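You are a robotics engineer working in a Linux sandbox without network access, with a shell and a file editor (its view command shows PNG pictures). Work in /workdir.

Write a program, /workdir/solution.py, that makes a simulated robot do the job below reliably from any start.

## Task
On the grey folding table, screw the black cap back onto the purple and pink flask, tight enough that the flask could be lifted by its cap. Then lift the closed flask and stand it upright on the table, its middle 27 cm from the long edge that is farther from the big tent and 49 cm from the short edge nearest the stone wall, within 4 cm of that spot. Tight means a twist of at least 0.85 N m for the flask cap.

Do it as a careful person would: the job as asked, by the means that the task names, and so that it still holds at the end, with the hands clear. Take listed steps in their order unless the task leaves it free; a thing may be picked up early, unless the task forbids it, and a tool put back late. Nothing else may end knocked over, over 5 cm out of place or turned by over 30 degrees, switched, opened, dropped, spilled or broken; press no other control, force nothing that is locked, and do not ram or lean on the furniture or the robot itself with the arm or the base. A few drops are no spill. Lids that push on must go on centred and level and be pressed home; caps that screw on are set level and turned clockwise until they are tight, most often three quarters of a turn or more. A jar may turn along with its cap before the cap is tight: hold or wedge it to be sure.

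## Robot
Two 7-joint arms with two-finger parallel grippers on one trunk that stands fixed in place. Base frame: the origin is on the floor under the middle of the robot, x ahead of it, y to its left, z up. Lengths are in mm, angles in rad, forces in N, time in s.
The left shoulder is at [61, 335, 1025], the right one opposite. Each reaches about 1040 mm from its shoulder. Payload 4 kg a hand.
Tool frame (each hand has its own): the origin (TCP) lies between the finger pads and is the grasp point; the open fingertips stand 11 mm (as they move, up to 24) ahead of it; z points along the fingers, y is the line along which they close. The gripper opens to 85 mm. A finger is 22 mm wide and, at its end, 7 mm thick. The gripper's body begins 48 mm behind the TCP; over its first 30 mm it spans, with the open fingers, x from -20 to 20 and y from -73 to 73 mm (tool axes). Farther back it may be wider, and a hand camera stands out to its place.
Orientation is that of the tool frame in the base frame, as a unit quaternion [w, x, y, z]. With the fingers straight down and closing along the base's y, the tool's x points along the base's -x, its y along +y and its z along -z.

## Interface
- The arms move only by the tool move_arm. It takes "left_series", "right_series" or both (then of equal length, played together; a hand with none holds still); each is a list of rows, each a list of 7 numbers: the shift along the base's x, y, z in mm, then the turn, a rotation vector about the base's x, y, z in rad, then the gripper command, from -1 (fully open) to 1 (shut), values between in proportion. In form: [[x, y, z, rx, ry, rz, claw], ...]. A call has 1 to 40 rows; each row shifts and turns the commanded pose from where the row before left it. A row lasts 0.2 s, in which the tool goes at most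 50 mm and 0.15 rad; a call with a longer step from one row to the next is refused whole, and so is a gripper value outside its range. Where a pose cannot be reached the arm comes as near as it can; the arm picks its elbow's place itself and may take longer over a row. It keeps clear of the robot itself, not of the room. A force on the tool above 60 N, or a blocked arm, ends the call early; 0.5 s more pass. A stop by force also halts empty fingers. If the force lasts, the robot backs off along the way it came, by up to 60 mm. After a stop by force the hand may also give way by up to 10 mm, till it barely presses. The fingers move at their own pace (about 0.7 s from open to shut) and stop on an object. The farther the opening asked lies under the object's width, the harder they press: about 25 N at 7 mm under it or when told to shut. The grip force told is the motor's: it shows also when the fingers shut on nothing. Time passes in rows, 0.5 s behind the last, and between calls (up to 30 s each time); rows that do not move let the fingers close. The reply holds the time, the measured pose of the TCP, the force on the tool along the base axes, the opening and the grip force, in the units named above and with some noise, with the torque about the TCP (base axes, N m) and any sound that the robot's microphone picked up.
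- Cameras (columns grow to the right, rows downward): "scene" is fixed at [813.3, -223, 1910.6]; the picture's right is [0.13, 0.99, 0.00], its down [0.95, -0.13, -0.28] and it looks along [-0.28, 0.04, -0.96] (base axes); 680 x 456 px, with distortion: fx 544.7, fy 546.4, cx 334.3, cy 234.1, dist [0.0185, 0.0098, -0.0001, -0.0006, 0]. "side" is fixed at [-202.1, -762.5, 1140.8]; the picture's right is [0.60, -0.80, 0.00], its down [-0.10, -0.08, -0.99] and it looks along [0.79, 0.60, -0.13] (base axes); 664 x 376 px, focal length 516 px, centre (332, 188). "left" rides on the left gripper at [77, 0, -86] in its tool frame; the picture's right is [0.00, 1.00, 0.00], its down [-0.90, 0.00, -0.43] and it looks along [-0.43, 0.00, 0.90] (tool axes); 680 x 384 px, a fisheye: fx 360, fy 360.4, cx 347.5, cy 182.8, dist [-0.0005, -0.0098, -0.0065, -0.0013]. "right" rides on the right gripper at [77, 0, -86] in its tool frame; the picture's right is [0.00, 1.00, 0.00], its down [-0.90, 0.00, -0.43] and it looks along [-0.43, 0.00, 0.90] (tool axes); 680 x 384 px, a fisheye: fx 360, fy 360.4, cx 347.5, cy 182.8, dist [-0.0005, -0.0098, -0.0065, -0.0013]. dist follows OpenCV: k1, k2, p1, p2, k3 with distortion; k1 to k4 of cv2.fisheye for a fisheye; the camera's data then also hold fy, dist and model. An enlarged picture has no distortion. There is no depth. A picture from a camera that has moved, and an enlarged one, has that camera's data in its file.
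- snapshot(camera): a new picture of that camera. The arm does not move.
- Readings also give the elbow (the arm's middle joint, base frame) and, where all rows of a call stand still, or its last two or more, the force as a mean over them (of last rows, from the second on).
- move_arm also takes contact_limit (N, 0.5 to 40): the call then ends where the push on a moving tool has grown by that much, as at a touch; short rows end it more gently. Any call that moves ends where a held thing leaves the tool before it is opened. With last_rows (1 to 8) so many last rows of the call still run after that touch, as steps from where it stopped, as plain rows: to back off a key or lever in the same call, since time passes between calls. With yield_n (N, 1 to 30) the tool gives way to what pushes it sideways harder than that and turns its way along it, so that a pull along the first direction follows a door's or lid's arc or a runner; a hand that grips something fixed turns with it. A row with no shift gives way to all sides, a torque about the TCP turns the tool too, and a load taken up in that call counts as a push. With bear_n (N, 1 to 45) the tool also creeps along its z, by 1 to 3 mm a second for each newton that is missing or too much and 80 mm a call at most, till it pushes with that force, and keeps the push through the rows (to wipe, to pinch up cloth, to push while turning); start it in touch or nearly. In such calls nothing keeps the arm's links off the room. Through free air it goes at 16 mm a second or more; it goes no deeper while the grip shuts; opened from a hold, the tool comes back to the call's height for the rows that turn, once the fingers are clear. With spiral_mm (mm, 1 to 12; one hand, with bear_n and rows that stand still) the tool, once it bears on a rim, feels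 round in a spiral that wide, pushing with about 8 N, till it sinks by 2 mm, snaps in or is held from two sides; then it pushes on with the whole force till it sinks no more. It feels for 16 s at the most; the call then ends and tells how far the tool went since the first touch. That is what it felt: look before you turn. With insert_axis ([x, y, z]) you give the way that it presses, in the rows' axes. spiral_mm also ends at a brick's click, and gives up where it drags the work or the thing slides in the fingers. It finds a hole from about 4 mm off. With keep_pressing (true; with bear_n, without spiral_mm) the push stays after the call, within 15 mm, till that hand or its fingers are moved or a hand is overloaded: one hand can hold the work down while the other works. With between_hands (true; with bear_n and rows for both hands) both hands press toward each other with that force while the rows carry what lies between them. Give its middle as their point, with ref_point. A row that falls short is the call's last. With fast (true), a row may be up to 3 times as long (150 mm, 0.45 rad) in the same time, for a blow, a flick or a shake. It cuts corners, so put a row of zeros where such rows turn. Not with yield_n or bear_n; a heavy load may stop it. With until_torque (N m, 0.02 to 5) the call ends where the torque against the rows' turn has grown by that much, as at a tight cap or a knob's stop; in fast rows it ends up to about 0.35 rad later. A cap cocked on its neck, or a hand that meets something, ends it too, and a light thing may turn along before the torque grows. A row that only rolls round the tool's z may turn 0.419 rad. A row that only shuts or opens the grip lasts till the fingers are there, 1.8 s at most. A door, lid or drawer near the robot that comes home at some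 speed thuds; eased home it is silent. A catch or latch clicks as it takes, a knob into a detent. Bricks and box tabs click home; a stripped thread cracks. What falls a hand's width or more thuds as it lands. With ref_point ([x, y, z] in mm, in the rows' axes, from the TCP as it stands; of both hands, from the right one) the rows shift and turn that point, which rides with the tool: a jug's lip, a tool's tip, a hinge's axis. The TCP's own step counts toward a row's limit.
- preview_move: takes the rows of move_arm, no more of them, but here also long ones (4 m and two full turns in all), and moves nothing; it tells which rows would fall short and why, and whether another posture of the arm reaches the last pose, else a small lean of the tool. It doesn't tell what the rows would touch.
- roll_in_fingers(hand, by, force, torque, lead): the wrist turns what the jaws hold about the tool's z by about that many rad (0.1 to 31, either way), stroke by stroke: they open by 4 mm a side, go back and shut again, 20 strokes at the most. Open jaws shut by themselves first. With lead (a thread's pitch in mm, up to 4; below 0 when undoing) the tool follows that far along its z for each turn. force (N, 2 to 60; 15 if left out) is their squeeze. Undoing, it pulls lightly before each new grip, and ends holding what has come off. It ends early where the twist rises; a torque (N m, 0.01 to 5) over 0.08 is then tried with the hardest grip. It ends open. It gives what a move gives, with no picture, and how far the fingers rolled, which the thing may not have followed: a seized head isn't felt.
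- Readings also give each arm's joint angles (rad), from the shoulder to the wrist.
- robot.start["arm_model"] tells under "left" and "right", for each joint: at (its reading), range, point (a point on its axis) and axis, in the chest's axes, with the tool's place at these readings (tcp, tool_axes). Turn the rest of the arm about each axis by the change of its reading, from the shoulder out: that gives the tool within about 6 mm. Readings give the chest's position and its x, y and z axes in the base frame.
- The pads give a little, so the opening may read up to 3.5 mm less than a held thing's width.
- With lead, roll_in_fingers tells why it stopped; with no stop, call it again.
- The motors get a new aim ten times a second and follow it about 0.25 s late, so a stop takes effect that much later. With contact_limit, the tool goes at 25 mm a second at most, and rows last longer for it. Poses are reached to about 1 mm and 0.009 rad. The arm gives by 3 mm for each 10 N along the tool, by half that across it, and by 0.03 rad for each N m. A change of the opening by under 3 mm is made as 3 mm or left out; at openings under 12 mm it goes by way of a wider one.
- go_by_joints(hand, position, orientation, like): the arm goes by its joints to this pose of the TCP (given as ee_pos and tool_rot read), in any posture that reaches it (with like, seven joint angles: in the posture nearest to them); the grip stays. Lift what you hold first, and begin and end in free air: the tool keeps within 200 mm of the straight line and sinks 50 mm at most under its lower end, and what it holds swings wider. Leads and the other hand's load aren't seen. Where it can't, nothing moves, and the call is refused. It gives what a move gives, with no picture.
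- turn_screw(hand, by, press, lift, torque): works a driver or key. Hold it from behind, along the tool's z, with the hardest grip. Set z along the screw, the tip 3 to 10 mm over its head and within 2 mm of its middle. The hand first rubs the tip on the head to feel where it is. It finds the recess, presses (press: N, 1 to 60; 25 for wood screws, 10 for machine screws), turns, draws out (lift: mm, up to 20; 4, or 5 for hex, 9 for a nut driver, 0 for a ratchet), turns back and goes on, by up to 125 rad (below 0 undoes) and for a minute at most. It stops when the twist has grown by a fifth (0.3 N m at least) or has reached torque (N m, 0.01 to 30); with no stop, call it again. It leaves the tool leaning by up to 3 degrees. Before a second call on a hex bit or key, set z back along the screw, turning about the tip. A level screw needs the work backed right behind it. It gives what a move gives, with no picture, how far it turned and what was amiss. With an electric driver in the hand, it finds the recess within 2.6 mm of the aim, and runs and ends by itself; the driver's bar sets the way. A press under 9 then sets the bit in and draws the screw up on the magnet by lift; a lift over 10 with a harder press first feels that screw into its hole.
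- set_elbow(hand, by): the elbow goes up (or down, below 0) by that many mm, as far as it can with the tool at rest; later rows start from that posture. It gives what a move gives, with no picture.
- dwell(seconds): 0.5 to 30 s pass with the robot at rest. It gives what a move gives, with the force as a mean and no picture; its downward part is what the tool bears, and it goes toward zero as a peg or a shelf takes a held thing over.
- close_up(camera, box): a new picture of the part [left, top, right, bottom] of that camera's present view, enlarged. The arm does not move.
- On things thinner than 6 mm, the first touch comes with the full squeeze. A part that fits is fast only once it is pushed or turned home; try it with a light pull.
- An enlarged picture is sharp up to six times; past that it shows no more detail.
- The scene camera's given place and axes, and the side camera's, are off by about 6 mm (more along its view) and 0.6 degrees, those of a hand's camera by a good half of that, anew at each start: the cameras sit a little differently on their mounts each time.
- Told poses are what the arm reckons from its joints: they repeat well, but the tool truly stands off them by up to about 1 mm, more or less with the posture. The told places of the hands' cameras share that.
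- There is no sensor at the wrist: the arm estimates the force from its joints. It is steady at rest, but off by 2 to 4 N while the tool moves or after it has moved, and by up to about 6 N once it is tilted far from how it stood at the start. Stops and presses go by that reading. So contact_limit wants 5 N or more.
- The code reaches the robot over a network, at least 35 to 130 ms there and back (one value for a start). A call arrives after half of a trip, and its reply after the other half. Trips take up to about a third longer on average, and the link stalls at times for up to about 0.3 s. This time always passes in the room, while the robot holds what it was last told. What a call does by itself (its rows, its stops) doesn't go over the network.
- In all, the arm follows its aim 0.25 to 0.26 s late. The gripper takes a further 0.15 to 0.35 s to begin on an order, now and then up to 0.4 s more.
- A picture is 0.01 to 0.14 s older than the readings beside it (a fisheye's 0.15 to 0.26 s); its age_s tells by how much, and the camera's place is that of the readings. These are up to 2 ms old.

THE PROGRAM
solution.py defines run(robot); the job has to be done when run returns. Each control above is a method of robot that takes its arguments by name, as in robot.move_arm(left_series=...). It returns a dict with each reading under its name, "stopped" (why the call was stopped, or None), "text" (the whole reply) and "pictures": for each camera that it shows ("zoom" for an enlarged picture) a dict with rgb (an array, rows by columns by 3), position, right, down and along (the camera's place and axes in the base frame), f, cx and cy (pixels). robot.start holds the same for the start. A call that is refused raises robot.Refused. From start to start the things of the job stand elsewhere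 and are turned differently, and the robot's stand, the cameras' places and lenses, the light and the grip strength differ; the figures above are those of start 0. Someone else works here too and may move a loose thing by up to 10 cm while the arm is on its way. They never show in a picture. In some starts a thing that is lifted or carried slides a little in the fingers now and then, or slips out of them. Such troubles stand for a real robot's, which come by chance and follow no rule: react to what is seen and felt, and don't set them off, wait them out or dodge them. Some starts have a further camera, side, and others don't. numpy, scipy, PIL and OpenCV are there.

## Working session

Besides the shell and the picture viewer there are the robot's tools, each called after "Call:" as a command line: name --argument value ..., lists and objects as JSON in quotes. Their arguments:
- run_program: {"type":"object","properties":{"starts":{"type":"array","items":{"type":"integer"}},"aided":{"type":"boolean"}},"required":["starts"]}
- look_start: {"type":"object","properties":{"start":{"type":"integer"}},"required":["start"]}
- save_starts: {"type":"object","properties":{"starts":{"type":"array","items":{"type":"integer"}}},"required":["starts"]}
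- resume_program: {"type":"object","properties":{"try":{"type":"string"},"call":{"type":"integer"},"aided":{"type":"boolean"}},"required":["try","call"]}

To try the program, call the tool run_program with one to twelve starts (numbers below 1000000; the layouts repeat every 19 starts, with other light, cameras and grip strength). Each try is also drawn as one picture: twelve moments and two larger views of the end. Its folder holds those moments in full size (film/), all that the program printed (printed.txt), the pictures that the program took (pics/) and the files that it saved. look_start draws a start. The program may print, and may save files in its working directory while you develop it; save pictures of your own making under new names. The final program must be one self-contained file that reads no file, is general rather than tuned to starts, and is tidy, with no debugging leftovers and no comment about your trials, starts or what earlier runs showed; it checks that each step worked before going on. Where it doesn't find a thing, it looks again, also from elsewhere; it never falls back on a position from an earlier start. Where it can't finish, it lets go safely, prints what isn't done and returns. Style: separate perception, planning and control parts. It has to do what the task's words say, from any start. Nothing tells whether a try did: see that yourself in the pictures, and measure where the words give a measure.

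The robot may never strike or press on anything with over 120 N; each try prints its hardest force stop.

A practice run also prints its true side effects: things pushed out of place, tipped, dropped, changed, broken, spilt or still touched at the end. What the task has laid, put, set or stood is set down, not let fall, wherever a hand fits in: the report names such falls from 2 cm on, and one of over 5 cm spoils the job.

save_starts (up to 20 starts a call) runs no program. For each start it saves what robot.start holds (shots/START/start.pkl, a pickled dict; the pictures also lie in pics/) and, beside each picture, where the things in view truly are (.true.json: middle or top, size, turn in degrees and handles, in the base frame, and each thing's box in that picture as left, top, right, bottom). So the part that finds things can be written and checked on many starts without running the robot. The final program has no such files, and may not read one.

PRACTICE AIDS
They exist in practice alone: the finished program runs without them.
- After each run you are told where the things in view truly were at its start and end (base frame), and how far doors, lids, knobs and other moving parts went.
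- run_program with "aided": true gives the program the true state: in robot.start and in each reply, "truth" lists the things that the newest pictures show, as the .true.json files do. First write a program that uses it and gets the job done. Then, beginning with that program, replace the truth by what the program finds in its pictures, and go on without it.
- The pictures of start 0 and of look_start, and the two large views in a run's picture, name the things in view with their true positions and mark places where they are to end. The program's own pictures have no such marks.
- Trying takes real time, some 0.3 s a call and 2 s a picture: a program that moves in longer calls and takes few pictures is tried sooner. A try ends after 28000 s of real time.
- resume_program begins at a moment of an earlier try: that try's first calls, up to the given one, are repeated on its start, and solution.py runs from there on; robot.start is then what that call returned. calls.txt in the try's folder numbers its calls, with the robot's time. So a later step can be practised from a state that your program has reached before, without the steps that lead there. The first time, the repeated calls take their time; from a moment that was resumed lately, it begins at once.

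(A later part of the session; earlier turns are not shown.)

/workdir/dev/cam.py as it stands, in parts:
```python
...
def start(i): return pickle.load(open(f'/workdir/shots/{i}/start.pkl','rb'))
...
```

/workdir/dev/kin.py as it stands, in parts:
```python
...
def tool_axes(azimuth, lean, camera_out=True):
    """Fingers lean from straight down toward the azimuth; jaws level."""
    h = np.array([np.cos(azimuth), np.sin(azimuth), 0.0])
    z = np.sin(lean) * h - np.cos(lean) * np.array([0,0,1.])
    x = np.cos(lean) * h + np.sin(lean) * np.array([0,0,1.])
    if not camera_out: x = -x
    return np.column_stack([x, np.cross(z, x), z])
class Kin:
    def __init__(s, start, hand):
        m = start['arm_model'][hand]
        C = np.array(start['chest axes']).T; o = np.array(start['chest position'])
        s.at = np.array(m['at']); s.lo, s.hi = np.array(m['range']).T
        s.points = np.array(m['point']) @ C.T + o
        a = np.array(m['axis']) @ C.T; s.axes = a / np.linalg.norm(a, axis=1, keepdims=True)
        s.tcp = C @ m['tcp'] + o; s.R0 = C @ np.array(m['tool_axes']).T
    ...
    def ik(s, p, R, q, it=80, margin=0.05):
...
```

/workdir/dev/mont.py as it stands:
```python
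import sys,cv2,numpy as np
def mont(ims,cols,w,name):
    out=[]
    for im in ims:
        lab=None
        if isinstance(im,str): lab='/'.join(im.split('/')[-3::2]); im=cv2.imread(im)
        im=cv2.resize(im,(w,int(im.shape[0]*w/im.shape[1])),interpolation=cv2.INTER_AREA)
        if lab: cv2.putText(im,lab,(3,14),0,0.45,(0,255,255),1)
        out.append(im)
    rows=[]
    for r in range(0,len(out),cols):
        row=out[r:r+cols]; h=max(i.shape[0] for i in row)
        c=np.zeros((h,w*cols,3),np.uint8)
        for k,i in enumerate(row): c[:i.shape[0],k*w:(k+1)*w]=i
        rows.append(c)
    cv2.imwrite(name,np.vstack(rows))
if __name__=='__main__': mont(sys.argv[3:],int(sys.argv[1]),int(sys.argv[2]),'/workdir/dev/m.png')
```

```bash
cd /workdir/dev; cat > ctl.py <<'E'
UP=np.array([0,0,1.])
def quat_matrix(q): return Rot.from_quat([q[1],q[2],q[3],q[0]]).as_matrix()
def matrix_quat(R):
    x,y,z,w=Rot.from_matrix(R).as_quat(); return [w,x,y,z]
def claw_for(opening): return float(np.clip(1-2*opening/85,-1,1))
class Rig:
    def __init__(s,robot):
        s.robot=robot; s.state=dict(robot.start); s.n=0
    def call(s,name,**kw):
        r=getattr(s.robot,name)(**kw); s.n+=1
        s.state.update({k:v for k,v in r.items()})
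        return r
class Arm:
    def __init__(s,rig,name):
        s.rig=rig; s.name=name; s.kin=Kin(rig.robot.start,name); s.claw=claw_for(s.opening)
    def get(s,k): return s.rig.state[s.name+'_'+k]
    pos=property(lambda s:np.array(s.get('ee_pos')))
    rot=property(lambda s:quat_matrix(s.get('tool_rot')))
    q=property(lambda s:np.array(s.get('joint angles')))
    opening=property(lambda s:s.get('opening'))
    def log(s,tag,r):
        extra=[l for l in r['text'].split('\n') if not l.startswith(('clock','left_','right_','chest')) and 'joints allow' not in l]
        print(f"#{s.rig.n} t={s.rig.state['clock']} {tag} {s.name}",s.get('ee_pos'),'z',np.round(s.rot[:,2],3).tolist(),'F',s.get('force'),'M',s.get('moment'),'op',s.opening,s.get('grasp_force'),'q',np.round(s.q,2).tolist(),r['stopped'] or '',*extra)
    def rows(s,rows,tag='rows',**kw):
        r=s.rig.call('move_arm',**{s.name+'_series':[[float(v) for v in row] for row in rows]},**kw); s.log(tag,r); return r
    def move(s,p,R=None,speed=150,spin=0.6,tag='move',**kw):
        d=np.array(p)-s.pos; w=np.zeros(3) if R is None else Rot.from_matrix(R@s.rot.T).as_rotvec()
        n=int(max(np.linalg.norm(d)/(0.2*speed),np.linalg.norm(w)/(0.2*spin)))+1
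        k=np.ones(n) if n<2 else np.r_[0.33,0.67,np.ones(n-1),0.67,0.33]
        k/=k.sum()
        return s.rows([[*(d*f),*(w*f),s.claw] for f in k],tag,**kw)
    def grip(s,opening):
        s.claw=claw_for(opening); return s.rows([[0]*6+[s.claw]]*3,'grip')
    def jump(s,p,R,seed):
        q=s.kin.ik(np.array(p,float),R,seed); print('  plan q',np.round(q,2))
        r=s.rig.call('go_by_joints',hand=s.name,position=[float(v) for v in p],orientation=[float(v) for v in matrix_quat(R)],like=[float(v) for v in q]); s.log('jump',r)
    def snap(s,zoom=None):
        if zoom: r=s.rig.call('close_up',camera=s.name,box=zoom)
        else: r=s.rig.call('snapshot',camera=s.name)
        print(f'#{s.rig.n} pic',s.name,zoom,s.get('ee_pos'),s.get('tool_rot'),[(t['name'][:9],t['centre'],t['size'],t['yaw'],t['tilt']) for t in r.get('truth',[]) if 'flask' in t['name']])
        return r
def tr(r,name):
    return [t for t in r['truth'] if t['name']==name][0]
np.set_printoptions(precision=2,suppress=True,linewidth=160)
E
cat > exp1.py <<'E'
def run(robot):
    g=Rig(robot); L=Arm(g,'left'); Rr=Arm(g,'right')
    T=np.array(tr(robot.start,'grey folding table')['top']); F=np.array(tr(robot.start,'drinking flask')['centre']); F[2]=720
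    cap=np.array([T[0]-146.5,T[1]-1,720])
    R=tool_axes(-0.2,0.42)
    L.jump([560,200,1050],tool_axes(-0.2,0.3),[0.3,0.6,0,1,0,1.3,-0.5])
    L.snap()
    G=cap+UP*24+R[:,2]*0+np.array([-np.cos(-0.2),-np.sin(-0.2),0])*5
    L.move(G-R[:,2]*90,R)
    L.snap(); L.snap([170,60,520,383])
    L.move(G-R[:,2]*20); L.move(G,speed=40,contact_limit=8)
    L.snap([170,60,520,383])
    L.grip(0)
    L.snap([170,60,520,383])
    L.move(L.pos+UP*25,speed=80)
    spot=np.array([T[0]-300,300,720]); R2=tool_axes(0,0.42)
    L.move(spot+UP*49-[5,0,0],R2)
    L.snap([170,60,520,383])
    L.move(L.pos-UP*21,speed=60); L.move(L.pos-UP*10,speed=20,contact_limit=5)
    L.grip(85)
    L.move(L.pos-R2[:,2]*60)
    Rv=tool_axes(0,0)
    L.move(spot+UP*110,Rv); L.snap([170,60,520,383])
    L.move(spot+UP*330+[-30,30,0],Rv); L.snap()
    az=0.9; Rf=tool_axes(az,np.pi/2-0.1); H=F+UP*112
    pre=H-Rf[:,2]*130
    Rr.jump(pre+UP*200,Rf,[-0.2,1.0,-0.2,2,0.9,-1.5,0.3])
    Rr.snap()
    Rr.move(pre,Rf); Rr.snap()
    Rr.move(H-Rf[:,2]*60,Rf); Rr.snap(); Rr.snap([100,20,600,383])
    Rr.move(H,Rf,speed=60); Rr.snap()
    Rr.grip(0); Rr.snap()
    g.call('dwell',seconds=1); print(g.state['right_force'])
    Rr.move(Rr.pos+UP*25,speed=60)
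    g.call('dwell',seconds=1); print(g.state['right_force'])
    W=np.array([T[0]-320,60,720])
    Rr.move(W+UP*137,Rf,speed=100); Rr.snap()
    Rr.move(Rr.pos-UP*21,speed=60); Rr.move(Rr.pos-UP*10,speed=20,contact_limit=5)
    g.call('dwell',seconds=1); print(g.state['right_force'])
    g.call('snapshot',camera='side')
    L.move(W+UP*290,Rv); L.snap(); L.snap([170,60,520,383])
    L.move(W+UP*290,tool_axes(1.57,0)); L.snap([170,60,520,383])
    L.move(W+UP*290,tool_axes(-1.3,0)); L.snap([170,60,520,383])
    L.move(W+UP*290,Rv)
    L.move(spot+UP*290,Rv); L.move(spot+UP*110,Rv); L.snap([170,60,520,383])
E
cat kin.py ctl.py exp1.py > ../solution.py
```

```text
(no output)
```

Call:
run_program --starts '[15]' --aided true

```text
start 15: the program ran to its end; ended at 88 s after 52 calls; force stops 0; side effects: flask is still touched; picture: runs/004_start15/film.png
truly, at the start (base frame, mm): drinking flask middle [678.0, -155.0, 828.0], turned 79.0 degrees; grey folding table top [877.0, 1.0, 720.0], turned -180.0 degrees
truly, at the end (base frame, mm): drinking flask middle [554.0, 57.0, 829.0], turned 77.0 degrees; grey folding table top [877.0, 1.0, 720.0], turned 180.0 degrees; flask cap middle [656.0, 215.0, 747.0], turned 173.0 degrees; grey folding table middle [877.0, 1.0, 359.0], turned 180.0 degrees
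 0.4, 3.1] M [-0.21, 0.28, -0.15] op 73.2 39.2 q [0.12, 1.27, -0.42, 2.1, 0.55, -1.43, 0.45] stopped in row 5 (right hand): the force on the tool changed by as much as was asked; the commanded pose now lies on the row's line, as far along as the tool got stopped in row 5 (right hand): the force on the tool changed by as much as was asked; the commanded pose now lies on the row's line, as far along as the tool got
[0.3, -0.3, 3.3]
#42 t=68.7 move left [557.4, 60.0, 1010.2] z [0.0, 0.002, -1.0] F [-0.1, 0.9, 0.4] M [-0.2, 0.07, 0.18] op 84.8 0.1 q [0.42, 0.66, -0.17, 1.04, 0.1, 1.45, -0.56] 
#43 pic left None [557.4, 60.0, 1010.2] [-0.001, 1.0, 0.0, 0.0] [('drinking ', [554.0, 57.0, 829.0], [76.0, 74.0, 217.0], 77.0, 0), ('flask cap', [656.0, 215.0, 747.0], [69.0, 50.0, 55.0], 173.0, 0)]
#44 pic left [170, 60, 520, 383] [557.4, 60.0, 1010.2] [-0.001, 1.0, 0.0, 0.0] [('drinking ', [554.0, 57.0, 829.0], [76.0, 74.0, 217.0], 77.0, 0), ('flask cap', [656.0, 215.0, 747.0], [69.0, 50.0, 55.0], 173.0, 0)]
#45 t=72.8 move left [557.3, 59.7, 1010.6] z [0.007, -0.001, -1.0] F [-0.3, 1.0, 0.4] M [-0.09, 0.01, 0.06] op 84.8 0.0 q [0.59, 0.64, 0.2, 1.06, -0.12, 1.44, -2.0] 
#46 pic left [170, 60, 520, 383] [557.3, 59.7, 1010.6] [0.003, 0.706, 0.708, 0.002] [('drinking ', [554.0, 57.0, 829.0], [76.0, 74.0, 217.0], 77.0, 0), ('flask cap', [656.0, 215.0, 747.0], [69.0, 50.0, 55.0], 173.0, 0)]
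#47 t=78.9 move left [557.3, 59.5, 1010.6] z [0.002, -0.001, -1.0] F [0.3, 0.2, -1.3] M [0.05, 0.19, -0.16] op 84.8 0.1 q [0.28, 0.69, -0.46, 1.04, 0.29, 1.46, 0.62] 
#48 pic left [170, 60, 520, 383] [557.3, 59.5, 1010.6] [0.0, 0.796, -0.606, 0.001] [('drinking ', [554.0, 57.0, 829.0], [76.0, 74.0, 217.0], 77.0, 0), ('flask cap', [656.0, 215.0, 747.0], [69.0, 50.0, 55.0], 173.0, 0)]
#49 t=82.3 move left [557.6, 60.0, 1009.5] z [0.0, -0.004, -1.0] F [0.0, 0.0, -0.2] M [0.12, 0.1, -0.02] op 84.8 0.0 q [0.42, 0.65, -0.16, 1.05, 0.09, 1.44, -0.56] 
#50 t=85.2 move left [576.7, 300.3, 1010.4] z [0.0, 0.002, -1.0] F [0.5, -1.4, -1.1] M [0.1, 0.29, 0.01] op 84.8 0.0 q [-0.03, 0.53, -0.15, 1.26, 0.08, 1.35, -0.12] 
#51 t=87.8 move left [576.4, 300.2, 829.6] z [0.0, 0.004, -1.0] F [-0.1, -0.1, 0.7] M [-0.16, 0.2, -0.03] op 84.8 0.0 q [-0.02, 0.73, -0.12, 1.55, 0.11, 0.88, -0.14] 
#52 pic left [170, 60, 520, 383] [576.4, 300.2, 829.6] [-0.002, 1.0, -0.002, 0.0] [('drinking ', [554.0, 57.0, 829.0], [76.0, 74.0, 217.0], 77.0, 0), ('flask cap', [656.0, 215.0, 747.0], [69.0, 50.0, 55.0], 173.0, 0)]
```

```bash
cd /workdir; head -48 runs/004_start15/printed.txt | sed -e 's/\[(.drinking.*flask cap.,/cap/' -e 's/ the commanded pose now[^s]*//' | cut -c1-330; python3 dev/mont.py 5 330 $(ls runs/004_start15/pics/0*.png | grep -v /000)
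```

```text
  plan q [ 0.2   0.3  -0.08  1.54  0.06  1.01 -0.1 ]
#1 t=8.0 jump left [560.0, 200.0, 1050.0] z [0.291, -0.055, -0.955] F [-0.9, -1.4, -1.1] M [0.22, -0.14, -0.11] op 85.3 0.1 q [0.2, 0.3, -0.09, 1.54, 0.06, 1.01, -0.11] 
#2 pic left None [560.0, 200.0, 1050.0] [0.013, 0.984, -0.098, 0.149] cap [721.0, 0.0, 747.0], [69.0, 50.0, 55.0], 180.0, 0)]
#3 t=11.4 move left [689.6, 8.1, 825.6] z [0.399, -0.085, -0.913] F [-0.9, -0.4, 0.2] M [0.14, 0.22, 0.05] op 85.3 0.1 q [0.54, 0.9, 0.03, 1.28, 0.2, 0.57, -0.47] 
#4 pic left None [689.6, 8.1, 825.6] [0.023, 0.973, -0.096, 0.207] cap [721.0, 0.0, 747.0], [69.0, 50.0, 55.0], 180.0, 0)]
#5 pic left [170, 60, 520, 383] [689.6, 8.1, 825.6] [0.023, 0.973, -0.096, 0.207] cap [721.0, 0.0, 747.0], [69.0, 50.0, 55.0], 180.0, 0)]
#6 t=13.3 move left [717.4, 3.0, 761.6] z [0.398, -0.087, -0.913] F [-0.5, -1.3, -0.3] M [0.29, 0.06, -0.02] op 85.3 0.2 q [0.52, 1.04, 0.03, 1.18, 0.19, 0.52, -0.46] 
#7 t=15.0 move left [725.8, 0.4, 745.3] z [0.4, -0.087, -0.912] F [-1.4, -1.3, 0.3] M [-0.05, -0.28, 0.09] op 85.3 0.1 q [0.52, 1.09, 0.03, 1.14, 0.19, 0.52, -0.46] 
#8 pic left [170, 60, 520, 383] [725.8, 0.4, 745.3] [0.024, 0.973, -0.096, 0.208] cap [721.0, 0.0, 747.0], [69.0, 50.0, 55.0], 180.0, 0)]
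#9 t=17.0 grip left [725.6, 0.4, 744.9] z [0.398, -0.087, -0.913] F [-1.5, -1.6, 0.2] M [0.0, -0.29, 0.1] op 50.0 39.3 q [0.52, 1.09, 0.03, 1.14, 0.19, 0.52, -0.46] 
#10 pic left [170, 60, 520, 383] [725.6, 0.4, 744.9] [0.024, 0.973, -0.097, 0.207] cap [720.0, 0.0, 747.0], [69.0, 50.0, 55.0], 180.0, 0)]
#11 t=18.7 move left [725.9, 0.5, 770.1] z [0.398, -0.087, -0.913] F [-1.2, -0.7, -0.7] M [0.18, -0.12, -0.04] op 50.0 40.1 q [0.52, 1.05, 0.02, 1.14, 0.19, 0.56, -0.45] 
#12 t=21.2 move left [613.1, 219.9, 768.9] z [0.404, -0.025, -0.914] F [-0.3, -0.7, -0.7] M [0.16, 0.11, 0.2] op 36.7 1.0 q [0.28, 0.76, 0.08, 1.88, 0.22, 0.09, -0.4] stopped in row 11 (left hand): the held thing left the tool; the commanded pose is now the measured one stopped in row 11 (left hand): the held thing left the tool
#13 pic left [170, 60, 520, 383] [613.1, 219.9, 768.9] [0.007, 0.978, -0.028, 0.207] cap [637.0, 197.0, 747.0], [69.0, 50.0, 55.0], 139.0, 0)]
#14 t=22.8 move left [617.3, 218.7, 768.0] z [0.434, -0.032, -0.9] F [-7.8, 0.8, 29.9] M [-0.1, -0.43, 0.19] op 8.1 39.8 q [0.3, 0.77, 0.1, 1.9, 0.22, 0.03, -0.4] 
#15 t=24.1 move left [618.1, 218.4, 767.9] z [0.438, -0.032, -0.899] F [-2.7, -2.8, 2.7] M [0.33, -0.29, 0.35] op 8.1 40.1 q [0.3, 0.77, 0.1, 1.91, 0.21, 0.02, -0.4] stopped in row 3 (left hand): the force on the tool changed by as much as was asked;s on the row's line, as far along as the tool got stopped in row 3 (left hand): 
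#16 t=26.2 grip left [618.2, 218.5, 767.4] z [0.436, -0.032, -0.899] F [-0.6, -1.9, -0.1] M [0.35, -0.03, 0.36] op 84.8 0.0 q [0.3, 0.77, 0.1, 1.9, 0.21, 0.02, -0.4] 
#17 t=27.8 move left [592.7, 219.0, 822.7] z [0.436, -0.032, -0.899] F [-0.4, -2.0, -0.4] M [0.35, 0.11, 0.09] op 84.8 0.0 q [0.31, 0.62, 0.09, 1.97, 0.21, 0.12, -0.39] 
#18 t=29.8 move left [577.9, 299.9, 829.4] z [-0.002, 0.002, -1.0] F [0.4, -1.1, -0.4] M [0.17, -0.05, -0.13] op 84.8 0.0 q [-0.02, 0.73, -0.13, 1.54, 0.11, 0.88, -0.15] 
#19 pic left [170, 60, 520, 383] [577.9, 299.9, 829.4] [-0.001, 1.0, 0.0, -0.001] cap [656.0, 215.0, 747.0], [69.0, 50.0, 55.0], 173.0, 0)]
#20 t=32.6 move left [547.5, 329.5, 1050.4] z [0.0, 0.002, -1.0] F [0.7, -0.7, -0.9] M [0.18, 0.12, -0.02] op 84.8 0.0 q [-0.09, 0.44, -0.14, 1.28, 0.06, 1.42, -0.05] 
#21 pic left None [547.5, 329.5, 1050.4] [-0.001, 1.0, 0.0, 0.0] cap [656.0, 215.0, 747.0], [69.0, 50.0, 55.0], 173.0, 0)]
  plan q [-0.53  0.65 -0.11  2.06  1.43 -1.33 -0.42]
#22 t=43.4 jump right [597.6, -256.8, 1045.1] z [0.62, 0.779, -0.095] F [-0.1, 1.5, 3.3] M [-0.17, 0.48, -0.18] op 85.3 0.1 q [-0.56, 0.65, -0.14, 2.06, 1.44, -1.31, -0.41] 
#23 pic right None [597.6, -256.8, 1045.1] [-0.291, 0.666, 0.322, 0.606] cap [656.0, 215.0, 747.0], [69.0, 50.0, 55.0], 173.0, 0)]
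#24 t=46.0 move right [597.8, -255.7, 844.4] z [0.619, 0.779, -0.099] F [0.0, 0.7, 3.8] M [-0.21, 0.34, 0.07] op 85.3 0.0 q [-0.52, 1.18, -0.09, 1.98, 1.38, -1.39, 0.03] 
#25 pic right None [597.8, -255.7, 844.4] [-0.292, 0.668, 0.322, 0.605] cap [656.0, 215.0, 747.0], [69.0, 50.0, 55.0], 173.0, 0)]
#26 t=47.8 move right [640.8, -201.8, 838.8] z [0.618, 0.78, -0.1] F [-1.3, 0.9, 3.2] M [-0.37, 0.2, -0.17] op 85.3 0.0 q [-0.41, 1.2, -0.17, 1.9, 1.25, -1.31, 0.0] 
#27 pic right None [640.8, -201.8, 838.8] [-0.292, 0.668, 0.323, 0.604] cap [656.0, 215.0, 747.0], [69.0, 50.0, 55.0], 173.0, 0)]
#28 pic right [100, 20, 600, 383] [640.8, -201.8, 838.8] [-0.292, 0.668, 0.323, 0.604] cap [656.0, 215.0, 747.0], [69.0, 50.0, 55.0], 173.0, 0)]
#29 t=50.3 move right [678.4, -154.8, 830.7] z [0.618, 0.78, -0.1] F [-1.0, 0.7, 4.3] M [-0.45, 0.39, -0.14] op 85.3 0.1 q [-0.3, 1.23, -0.21, 1.8, 1.15, -1.24, -0.02] 
#30 pic right None [678.4, -154.8, 830.7] [-0.292, 0.668, 0.323, 0.604] cap [656.0, 215.0, 747.0], [69.0, 50.0, 55.0], 173.0, 0)]
#31 t=52.1 grip right [677.9, -154.7, 831.2] z [0.618, 0.78, -0.1] F [0.2, 0.6, 4.1] M [-0.36, 0.41, -0.11] op 73.2 39.9 q [-0.3, 1.23, -0.21, 1.81, 1.15, -1.24, -0.02] 
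#32 pic right None [677.9, -154.7, 831.2] [-0.292, 0.668, 0.323, 0.604] cap [656.0, 215.0, 747.0], [69.0, 50.0, 55.0], 173.0, 0)]
[-0.7, 0.2, 3.9]
#34 t=55.5 move right [678.0, -155.3, 856.0] z [0.617, 0.78, -0.104] F [0.2, 1.2, -3.6] M [-0.22, 0.14, -0.17] op 73.2 39.7 q [-0.31, 1.17, -0.22, 1.83, 1.15, -1.22, -0.06] 
[0.2, 1.2, -3.6]
#36 t=60.8 move right [556.0, 60.2, 858.1] z [0.62, 0.778, -0.104] F [0.1, -1.0, 5.0] M [-0.42, 0.36, -0.11] op 73.7 39.3 q [0.12, 1.22, -0.43, 2.13, 0.52, -1.39, 0.44] 
#37 pic right None [556.0, 60.2, 858.1] [-0.29, 0.669, 0.323, 0.603] cap [656.0, 215.0, 747.0], [69.0, 50.0, 55.0], 173.0, 0)]
#38 t=62.4 move right [558.8, 62.0, 857.2] z [0.62, 0.782, -0.063] F [-2.5, -5.3, 32.6] M [-0.24, 0.47, -0.06] op 73.7 39.6 q [0.12, 1.26, -0.43, 2.1, 0.56, -1.43, 0.45] 
#39 t=64.0 move right [557.6, 60.2, 846.4] z [0.622, 0.779, -0.083] F [0.2, 0.4, 3.1] M [-0.21, 0.28, -0.15] op 73.2 39.2 q [0.12, 1.27, -0.42, 2.1, 0.55, -1.43, 0.45] stopped in row 5 (right hand): the force on the tool changed by as much as was asked;s on the row's line, as far along as the tool got stopped in row 5 (right han
[0.3, -0.3, 3.3]
#42 t=68.7 move left [557.4, 60.0, 1010.2] z [0.0, 0.002, -1.0] F [-0.1, 0.9, 0.4] M [-0.2, 0.07, 0.18] op 84.8 0.1 q [0.42, 0.66, -0.17, 1.04, 0.1, 1.45, -0.56] 
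#43 pic left None [557.4, 60.0, 1010.2] [-0.001, 1.0, 0.0, 0.0] cap [656.0, 215.0, 747.0], [69.0, 50.0, 55.0], 173.0, 0)]
#44 pic left [170, 60, 520, 383] [557.4, 60.0, 1010.2] [-0.001, 1.0, 0.0, 0.0] cap [656.0, 215.0, 747.0], [69.0, 50.0, 55.0], 173.0, 0)]
#45 t=72.8 move left [557.3, 59.7, 1010.6] z [0.007, -0.001, -1.0] F [-0.3, 1.0, 0.4] M [-0.09, 0.01, 0.06] op 84.8 0.0 q [0.59, 0.64, 0.2, 1.06, -0.12, 1.44, -2.0] 
#46 pic left [170, 60, 520, 383] [557.3, 59.7, 1010.6] [0.003, 0.706, 0.708, 0.002] cap [656.0, 215.0, 747.0], [69.0, 50.0, 55.0], 173.0, 0)]
#47 t=78.9 move left [557.3, 59.5, 1010.6] z [0.002, -0.001, -1.0] F [0.3, 0.2, -1.3] M [0.05, 0.19, -0.16] op 84.8 0.1 q [0.28, 0.69, -0.46, 1.04, 0.29, 1.46, 0.62] 
```

View /workdir/dev/m.png

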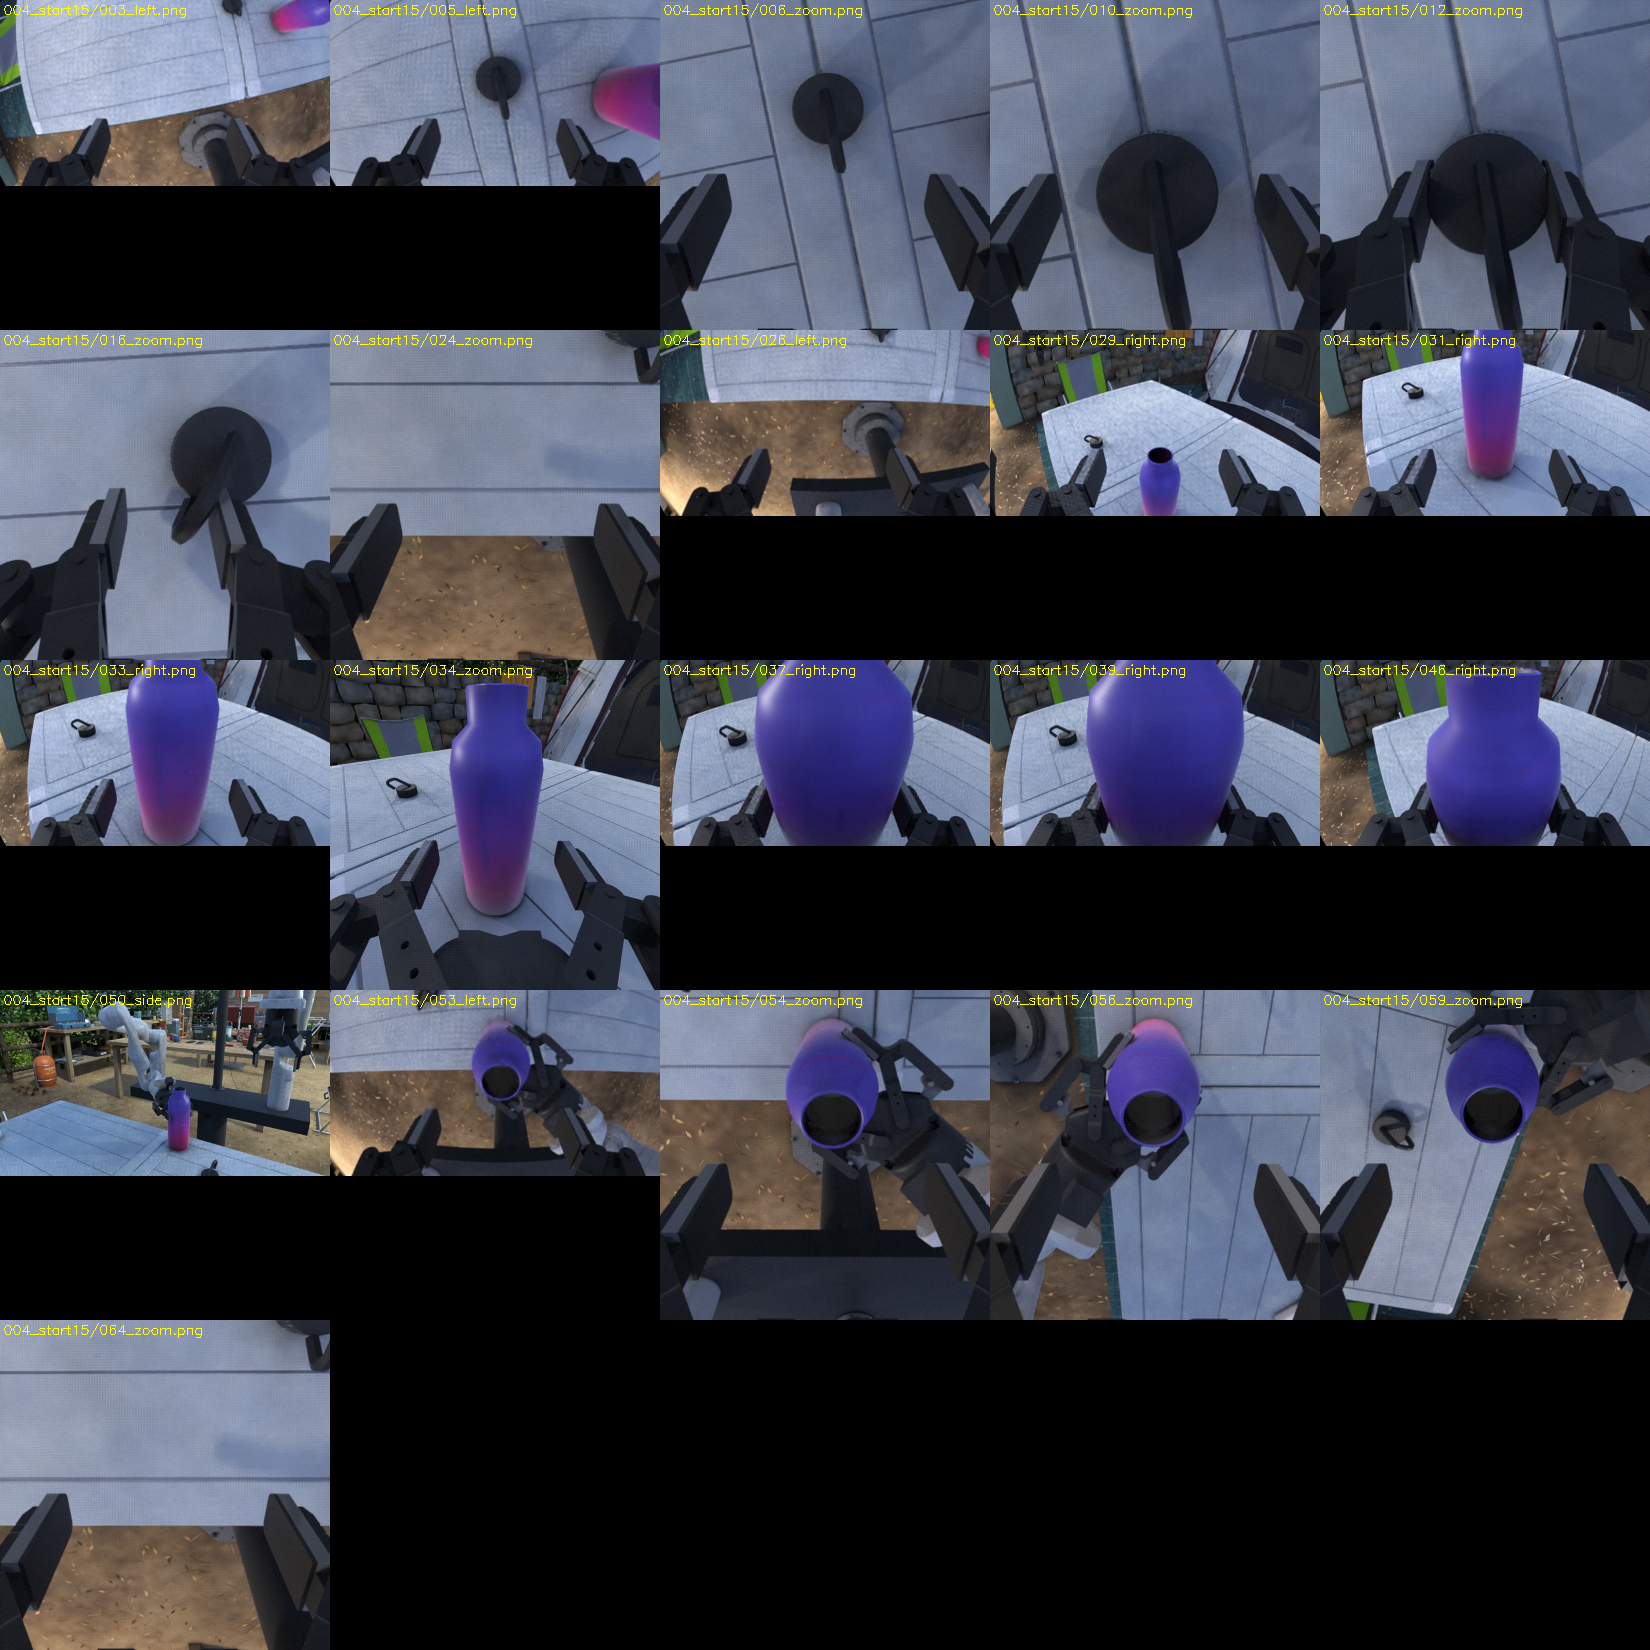

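```bash
cd /workdir/dev; python3 - <<'E'
from cam import *
d=start(15)
open('model.py','w').write('MODEL='+repr({k:d[k] for k in ['arm_model','chest axes','chest position']})+'\n')
s=open('ctl.py').read()
s=s.replace("Kin(rig.robot.start,name); s.claw=claw_for(s.opening)","Kin(MODEL,name); s.claw=1.0 if s.get('grasp_force')>5 else claw_for(s.opening)")
s=s.replace("r['stopped'] or '',*extra)","*[e.replace('the commanded pose now lies on the row','').replace('s line, as far along as the tool got','') for e in extra])")
s=s.replace("'z',np.round(s.rot[:,2],3).tolist(),","").replace("'q',np.round(s.q,2).tolist()","'q7',round(s.q[6],2)")
s=s.replace("""print(f'#{s.rig.n} pic',s.name,zoom,s.get('ee_pos'),s.get('tool_rot'),[(t['name'][:9],t['centre'],t['size'],t['yaw'],t['tilt'])""","""print(f'#{s.rig.n} pic',[(t['centre'],t['yaw'],t['tilt'])""")
open('ctl.py','w').write(s)
E
cat > exp2.py <<'E'
def run(robot):
    g=Rig(robot); L=Arm(g,'left'); Rr=Arm(g,'right')
    c=np.array([665.4,213.8,720]); Rv=tool_axes(np.radians(-7),0)
    L.move(c+UP*110,Rv); L.snap([170,60,520,383])
    L.move(c+UP*35,Rv); L.move(c+UP*23,Rv,speed=40); L.snap([170,60,520,383])
    L.grip(0); L.snap([170,60,520,383])
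    L.move(L.pos+UP*290,speed=100)
    W=np.array([554.,57,720])
    R0=tool_axes(2.3,0)
    L.move(W+UP*290,tool_axes(1.1,0),speed=100); L.move(W+UP*275,R0); L.snap([170,60,520,383])
    L.move(W+UP*250,R0,speed=50); L.snap([170,60,520,383])
    L.move(L.pos-UP*35,speed=15,contact_limit=6); L.snap([170,60,520,383])
    g.call('close_up',camera='side',box=[310,160,410,260])
    Rr.snap([200,0,500,200])
    for k in range(14):
        r=L.rows([[0,0,0,0,0,-0.2,1]]*2,'turn',bear_n=8,until_torque=0.5)
        print('    right',g.state['right_force'],g.state['right_moment'],[(t['centre'],t['yaw'],t['tilt']) for t in r['truth'] if 'flask' in t['name']])
        if r['stopped']: break
    L.snap([170,60,520,383])
    g.call('close_up',camera='side',box=[310,160,410,260])
    Rr.snap([200,0,500,200])
E
cat kin.py model.py ctl.py exp2.py > ../solution.py
```

```text
(no output)
```

Call:
resume_program --try "004_start15" --call 52 --aided true

```text
start 15: the program ran to its end; ended at 127 s after 34 calls; force stops 0; side effects: flask is still touched; flask/cap is still touched; picture: runs/005_start15/film.png
truly, at the start (base frame, mm): drinking flask middle [678.0, -155.0, 828.0], turned 79.0 degrees; grey folding table top [877.0, 1.0, 720.0], turned -180.0 degrees
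truly, at the end (base frame, mm): drinking flask middle [554.0, 57.0, 829.0], turned 77.0 degrees; grey folding table top [877.0, 1.0, 720.0], turned 180.0 degrees; flask cap middle [565.0, 56.0, 951.0], turned -9.0 degrees; grey folding table middle [877.0, 1.0, 359.0], turned 180.0 degrees
0.23, 0.0] op 49.7 38.2 q7 -1.21
    right [-2.4, 0.7, 3.1] [-0.33, 0.29, -0.15] [([554.0, 57.0, 829.0], 77.0, 0), ([546.0, 51.0, 952.0], -140.0, 4)]
#22 t=116.5 turn left [553.5, 56.4, 946.8] F [-1.8, -1.3, 7.3] M [0.01, 0.36, 0.04] op 49.7 38.8 q7 -0.85
    right [-1.7, 0.9, 3.4] [-0.16, 0.17, -0.2] [([554.0, 57.0, 829.0], 77.0, 0), ([544.0, 54.0, 952.0], -163.0, 4)]
#23 t=117.6 turn left [553.7, 56.8, 946.7] F [-1.5, -0.2, 9.1] M [0.07, 0.37, 0.02] op 49.7 38.7 q7 -0.49
    right [-0.3, -0.3, 2.6] [-0.04, 0.22, 0.03] [([554.0, 57.0, 829.0], 77.0, 0), ([544.0, 58.0, 952.0], 174.0, 3)]
#24 t=118.8 turn left [553.5, 56.8, 946.9] F [-0.5, -0.8, 7.6] M [0.34, 0.31, -0.08] op 49.7 38.7 q7 -0.14
    right [-1.7, 0.5, 2.8] [-0.2, 0.08, 0.06] [([554.0, 57.0, 828.0], 77.0, 0), ([545.0, 62.0, 952.0], 151.0, 4)]
#25 t=119.9 turn left [553.7, 57.3, 946.8] F [-2.0, 0.5, 7.4] M [0.21, 0.18, 0.11] op 49.7 38.5 q7 0.22
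    right [-0.2, 1.9, 2.1] [0.07, 0.11, -0.14] [([555.0, 57.0, 829.0], 77.0, 0), ([547.0, 65.0, 952.0], 128.0, 4)]
#26 t=121.1 turn left [554.0, 57.8, 946.7] F [0.2, 0.3, 7.4] M [0.21, 0.14, 0.04] op 49.7 38.2 q7 0.58
    right [0.0, 0.7, 2.5] [-0.16, 0.39, -0.04] [([554.0, 57.0, 829.0], 77.0, 0), ([551.0, 67.0, 952.0], 105.0, 3)]
#27 t=122.2 turn left [554.3, 57.9, 946.7] F [-1.5, 0.4, 8.3] M [0.29, -0.2, 0.05] op 49.7 38.7 q7 0.93
    right [0.2, 0.2, 2.7] [-0.11, 0.38, -0.14] [([554.0, 57.0, 829.0], 77.0, 0), ([555.0, 68.0, 952.0], 82.0, 3)]
#28 t=123.4 turn left [554.9, 57.9, 946.6] F [-1.5, -0.1, 7.0] M [0.19, -0.17, 0.05] op 49.7 38.4 q7 1.28
    right [-0.5, -0.1, 2.8] [-0.11, 0.36, -0.09] [([554.0, 57.0, 829.0], 77.0, 0), ([559.0, 66.0, 951.0], 60.0, 3)]
#29 t=124.6 turn left [555.2, 57.7, 946.6] F [0.0, 0.9, 7.2] M [0.2, -0.41, 0.19] op 49.7 38.2 q7 1.65
    right [-0.8, -0.2, 2.8] [-0.25, 0.51, -0.13] [([554.0, 57.0, 828.0], 77.0, 0), ([563.0, 63.0, 951.0], 36.0, 3)]
#30 t=125.8 turn left [555.4, 57.5, 946.5] F [0.5, -0.1, 7.7] M [0.15, -0.12, -0.07] op 49.7 38.9 q7 2.0
    right [-0.2, 0.1, 3.1] [-0.21, 0.23, -0.14] [([554.0, 57.0, 829.0], 77.0, 0), ([564.0, 60.0, 951.0], 14.0, 3)]
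#31 t=127.0 turn left [555.6, 57.1, 946.6] F [1.4, -0.7, 8.3] M [0.0, -0.27, 0.07] op 49.7 38.2 q7 2.37
    right [-0.3, 0.6, 3.3] [-0.07, 0.34, -0.17] [([554.0, 57.0, 829.0], 77.0, 0), ([565.0, 56.0, 951.0], -9.0, 3)]
#32 pic [([554.0, 57.0, 829.0], 77.0, 0), ([565.0, 56.0, 951.0], -9.0, 3)]
#34 pic [([554.0, 57.0, 829.0], 77.0, 0), ([565.0, 55.0, 951.0], -9.0, 3)]
```

```bash
cd /workdir; head -22 runs/005_start15/printed.txt | cut -c1-250; ls runs/005_start15/pics | grep png | tr '\n' ' '; python3 dev/mont.py 4 400 $(ls runs/005_start15/pics/0*.png | tail -8)
```

```text
#1 t=90.0 move left [665.6, 213.0, 831.1] F [-1.7, 0.5, 0.5] M [-0.06, -0.2, 0.05] op 84.8 0.1 q7 -0.14
#2 pic [([554.0, 57.0, 829.0], 77.0, 0), ([656.0, 215.0, 747.0], 173.0, 0)]
#3 t=91.8 move left [664.3, 214.6, 753.7] F [-0.2, -0.1, 1.0] M [0.09, 0.04, -0.08] op 84.8 0.0 q7 -0.14
#4 t=93.4 move left [665.6, 213.7, 743.6] F [0.2, -0.6, 1.5] M [0.0, -0.04, 0.01] op 84.8 0.0 q7 -0.15
#5 pic [([554.0, 57.0, 829.0], 77.0, 0), ([656.0, 215.0, 747.0], 173.0, 0)]
#6 t=95.4 grip left [665.6, 213.6, 743.9] F [0.3, -0.6, 1.6] M [0.0, -0.01, 0.01] op 49.7 38.7 q7 -0.15
#7 pic [([554.0, 57.0, 829.0], 77.0, 0), ([656.0, 215.0, 747.0], 173.0, 0)]
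#8 t=99.6 move left [665.9, 213.9, 1033.5] F [-0.4, -0.2, -1.8] M [0.14, 0.1, -0.04] op 49.7 39.2 q7 -0.11
#9 t=103.0 move left [554.0, 56.2, 1009.4] F [0.1, 0.8, 0.4] M [-0.15, 0.16, -0.04] op 49.7 38.4 q7 -1.57
#10 t=106.3 move left [554.3, 57.5, 994.9] F [-0.1, 0.6, -0.6] M [-0.11, -0.01, -0.07] op 49.7 38.6 q7 -2.66
#11 pic [([554.0, 57.0, 829.0], 77.0, 0), ([561.0, 50.0, 1000.0], -48.0, 4)]
#12 t=108.2 move left [554.3, 57.0, 970.2] F [0.4, -0.3, 1.4] M [0.05, 0.08, -0.02] op 49.7 38.7 q7 -2.65
#13 pic [([554.0, 57.0, 829.0], 77.0, 0), ([560.0, 50.0, 975.0], -48.0, 4)]
#14 t=110.4 move left [553.8, 56.9, 960.1] F [0.8, -0.5, 2.1] M [0.07, -0.04, 0.03] op 49.7 38.4 q7 -2.65 stopped in row 8 (left hand): the force on the tool changed by as much as was asked; '
#15 pic [([554.0, 57.0, 829.0], 77.0, 0), ([560.0, 50.0, 965.0], -48.0, 4)]
#17 pic [([554.0, 57.0, 829.0], 77.0, 0), ([560.0, 50.0, 965.0], -48.0, 4)]
#18 t=111.8 turn left [556.0, 57.3, 960.2] F [0.5, 0.6, 6.5] M [-0.14, -0.39, 0.06] op 49.7 38.7 q7 -2.29
    right [-1.9, 0.1, 3.3] [-0.24, 0.23, -0.05] [([554.0, 57.0, 829.0], 77.0, 0), ([559.0, 48.0, 965.0], -71.0, 4)]
#19 t=112.9 turn left [555.9, 56.0, 960.0] F [2.4, -0.6, 8.3] M [-0.34, -0.11, -0.04] op 49.7 38.1 q7 -1.93
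    right [-2.6, 0.0, 3.3] [-0.4, 0.35, -0.05] [([554.0, 57.0, 829.0], 77.0, 0), ([555.0, 46.0, 965.0], -94.0, 4)]
#20 t=114.2 turn left [554.0, 56.5, 953.6] F [-0.4, -2.5, 0.9] M [0.17, 0.19, 0.0] op 49.7 38.7 q7 -1.57
    right [-2.2, 1.1, 3.1] [-0.4, 0.33, -0.09] [([554.0, 57.0, 829.0], 77.0, 0), ([549.0, 48.0, 958.0], -117.0, 4)]
065_zoom.png 067_zoom.png 071_zoom.png 073_zoom.png 079_zoom.png 081_zoom.png 083_zoom.png 084_zoom.png 085_zoom.png 103_zoom.png 104_zoom.png 105_zoom.png 
```

View /workdir/dev/m.png

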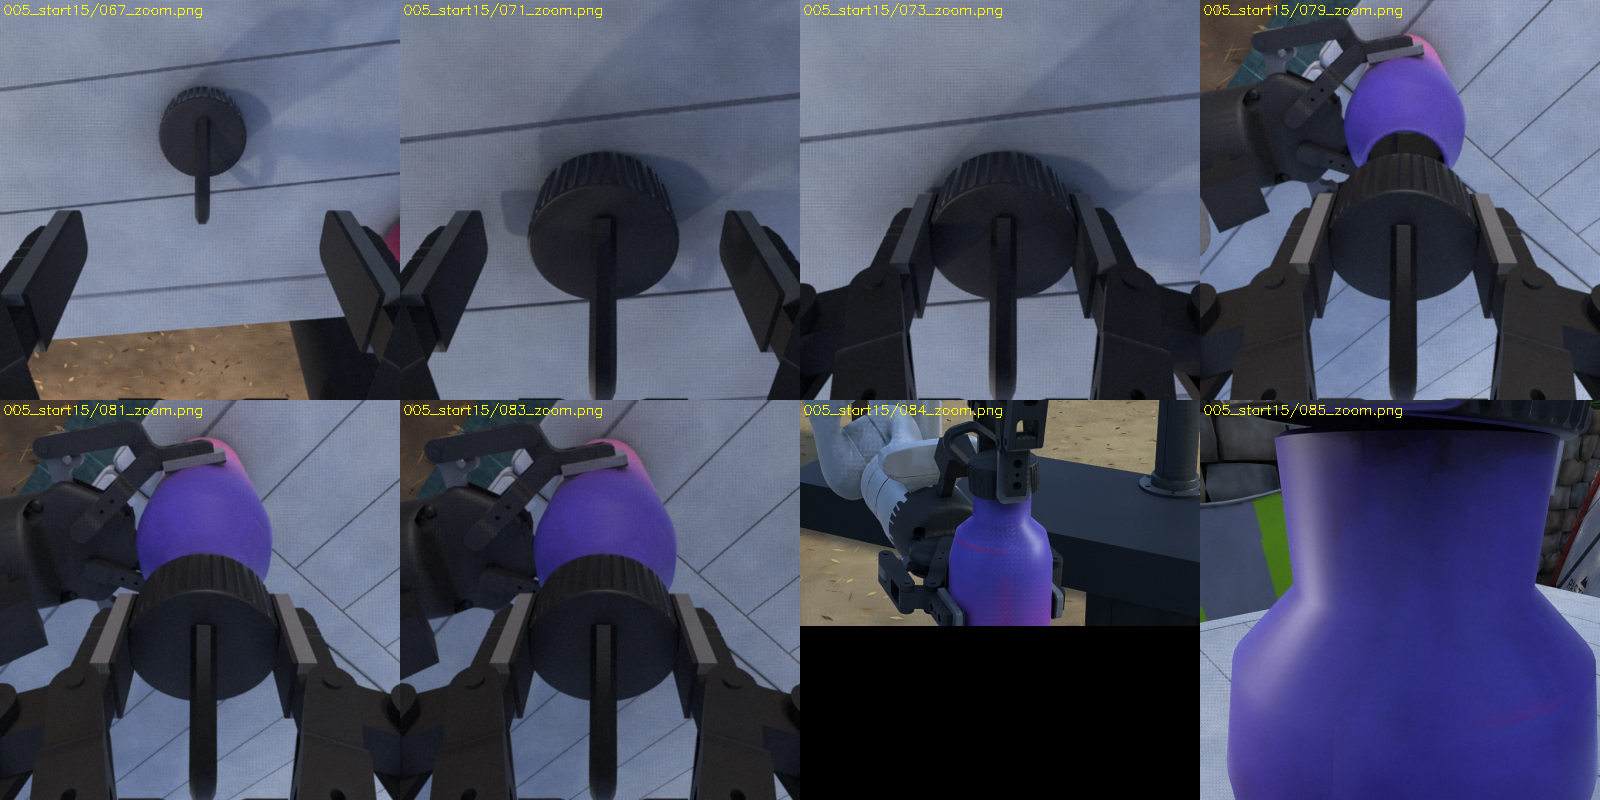

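```bash
cd /workdir/dev; tail -3 ../runs/005_start15/calls.txt; cat > exp3.py <<'E'
def show(g,r): print('    R',g.state['right_force'],g.state['right_moment'][2],[(t['centre'],t['yaw'],t['tilt']) for t in r['truth'] if 'flask' in t['name']])
def run(robot):
    g=Rig(robot); L=Arm(g,'left'); Rr=Arm(g,'right')
    W=np.array([554.3,57,720])
    for stroke in range(3):
        show(g,L.grip(70))
        z=L.pos[2]; R=L.rot
        L.move(L.pos+UP*55)
        L.rows([[0,0,0,0,0,np.pi/8,L.claw]]*8)
        az=np.arctan2(L.rot[1,0],L.rot[0,0])
        L.move([W[0],W[1],z],tool_axes(az,0))
        show(g,L.grip(0))
        for k in range(4):
            r=L.rows([[0,0,0,0,0,-0.2,1]]*4,'turn',bear_n=8,until_torque=0.5); show(g,r)
            if r['stopped']: break
        if r['stopped']: break
    g.call('close_up',camera='side',box=[310,160,410,260])
    Rr.snap([200,0,500,200])
    r=g.call('dwell',seconds=1); L.log('dwell',r); show(g,r)
E
cat kin.py model.py ctl.py exp3.py > ../solution.py
```

```text
84 127.0 s close_up
85 127.1 s close_up
86 127.1 s close_up
```

Call:
resume_program --try "005_start15" --call 86 --aided true

```text
start 15: the program ran to its end; ended at 162 s after 18 calls; force stops 0; side effects: flask/cap tipped; flask/cap on the floor; flask is still touched; picture: runs/006_start15/film.png
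truly, at the start (base frame, mm): drinking flask middle [678.0, -155.0, 828.0], turned 79.0 degrees; grey folding table top [877.0, 1.0, 720.0], turned -180.0 degrees
truly, at the end (base frame, mm): drinking flask middle [553.0, 57.0, 845.0], turned 103.0 degrees; grey folding table top [877.0, 1.0, 720.0], turned 180.0 degrees; grey folding table middle [877.0, 1.0, 359.0], turned 180.0 degrees
#1 t=129.2 grip left [553.8, 57.3, 961.4] F [0.2, 0.6, -0.9] M [0.02, 0.12, -0.04] op 69.9 0.1 q7 2.39 heard: thud
    R [-1.0, -1.0, 2.9] -0.15 [([554.0, 57.0, 829.0], 77.0, 0)]
#2 t=130.8 move left [553.7, 56.9, 1012.3] F [-0.6, -0.2, -1.1] M [0.05, -0.08, -0.17] op 69.9 0.1 q7 2.43
#3 t=133.8 rows left [554.2, 57.3, 1012.1] F [-1.5, 0.5, 0.3] M [0.12, -0.25, 0.11] op 69.9 0.1 q7 0.09
#4 t=135.4 move left [553.8, 56.8, 960.5] F [0.9, 0.5, 0.3] M [0.02, 0.03, -0.11] op 69.9 0.0 q7 0.12
#5 t=137.6 grip left [553.7, 56.5, 960.8] F [0.7, 0.0, -1.0] M [0.11, 0.03, -0.12] op 0.0 31.6 q7 0.12
    R [0.8, -0.3, 2.8] -0.08 [([554.0, 57.0, 829.0], 77.0, 0)]
#6 t=139.3 turn left [553.7, 57.0, 944.3] F [-0.9, -0.2, 0.6] M [0.16, -0.2, 0.0] op 0.0 32.2 q7 0.83
    R [0.4, 0.3, 3.2] -0.18 [([554.0, 57.0, 829.0], 77.0, 0)]
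#7 t=141.1 turn left [554.4, 57.4, 928.5] F [-0.6, -0.3, 0.7] M [0.1, 0.02, 0.03] op 0.0 31.6 q7 1.54
    R [0.3, 0.3, 2.6] -0.22 [([554.0, 57.0, 829.0], 77.0, 0)]
#8 t=142.8 turn left [554.7, 56.5, 921.6] F [-0.9, 0.4, 7.5] M [0.22, 0.16, 0.11] op 0.0 31.9 q7 2.24
    R [-0.6, 0.5, 2.7] -0.36 [([554.0, 57.0, 829.0], 77.0, 0)]
#9 t=145.2 turn left [555.1, 56.5, 921.5] F [-1.3, 0.8, 6.6] M [-0.23, 0.07, 0.05] op 0.0 31.7 q7 2.92
    R [-1.6, -0.3, 3.2] -0.44 [([554.0, 57.0, 829.0], 77.0, 0)]
#10 t=151.5 grip left [555.5, 56.4, 923.2] F [-0.9, -0.1, 2.7] M [0.03, 0.19, -0.02] op 3.2 0.0 q7 2.93
    R [-0.1, -0.6, 3.0] -0.4 [([554.0, 57.0, 829.0], 77.0, 0)]
#11 t=153.1 move left [551.4, 60.1, 939.2] F [3.3, 0.5, -26.1] M [0.03, 0.02, -0.01] op 3.5 0.0 q7 2.91
#12 t=156.4 rows left [554.1, 56.4, 971.3] F [0.2, -0.6, 0.6] M [0.22, 0.05, -0.15] op 70.7 0.1 q7 0.26
#13 t=158.0 move left [554.1, 56.6, 924.6] F [-0.1, -1.7, 5.0] M [0.05, 0.15, -0.01] op 71.6 3.9 q7 0.31
#14 t=159.3 grip left [554.5, 56.8, 925.3] F [1.0, -2.2, 5.8] M [-0.01, 0.23, -0.14] op 72.1 37.7 q7 0.32
    R [0.2, 2.6, -8.7] 0.05 [([553.0, 57.0, 847.0], 103.0, 0)]
#15 t=160.3 turn left [554.2, 56.2, 927.4] F [-0.5, 0.6, 3.9] M [-0.01, -0.1, -0.54] op 69.9 31.9 q7 0.36 stopped in row 2 (left hand): the torque grew by the amount asked; the commanded pose is now the measured one
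    R [0.2, 1.3, -8.0] 0.61 [([553.0, 57.0, 845.0], 103.0, 0)]
#17 pic [([553.0, 57.0, 845.0], 103.0, 0)]
#18 t=161.9 dwell left [554.2, 56.3, 927.5] F [-0.5, 0.5, 4.0] M [0.04, -0.09, -0.58] op 69.9 32.0 q7 0.36
    R [0.5, 1.1, -8.3] 0.67 [([553.0, 57.0, 845.0], 103.0, 0)]
```

```bash
cd /workdir; ls runs/006_start15/film; python3 dev/mont.py 3 520 $(ls runs/005_start15/pics/0*.png runs/005_start15/pics/1*.png | tail -3)
```

```text
00_88s.png
01_93s.png
02_100s.png
03_106s.png
04_113s.png
05_119s.png
06_126s.png
07_134s.png
08_141s.png
09_152s.png
10_160s.png
11_162s.png
```

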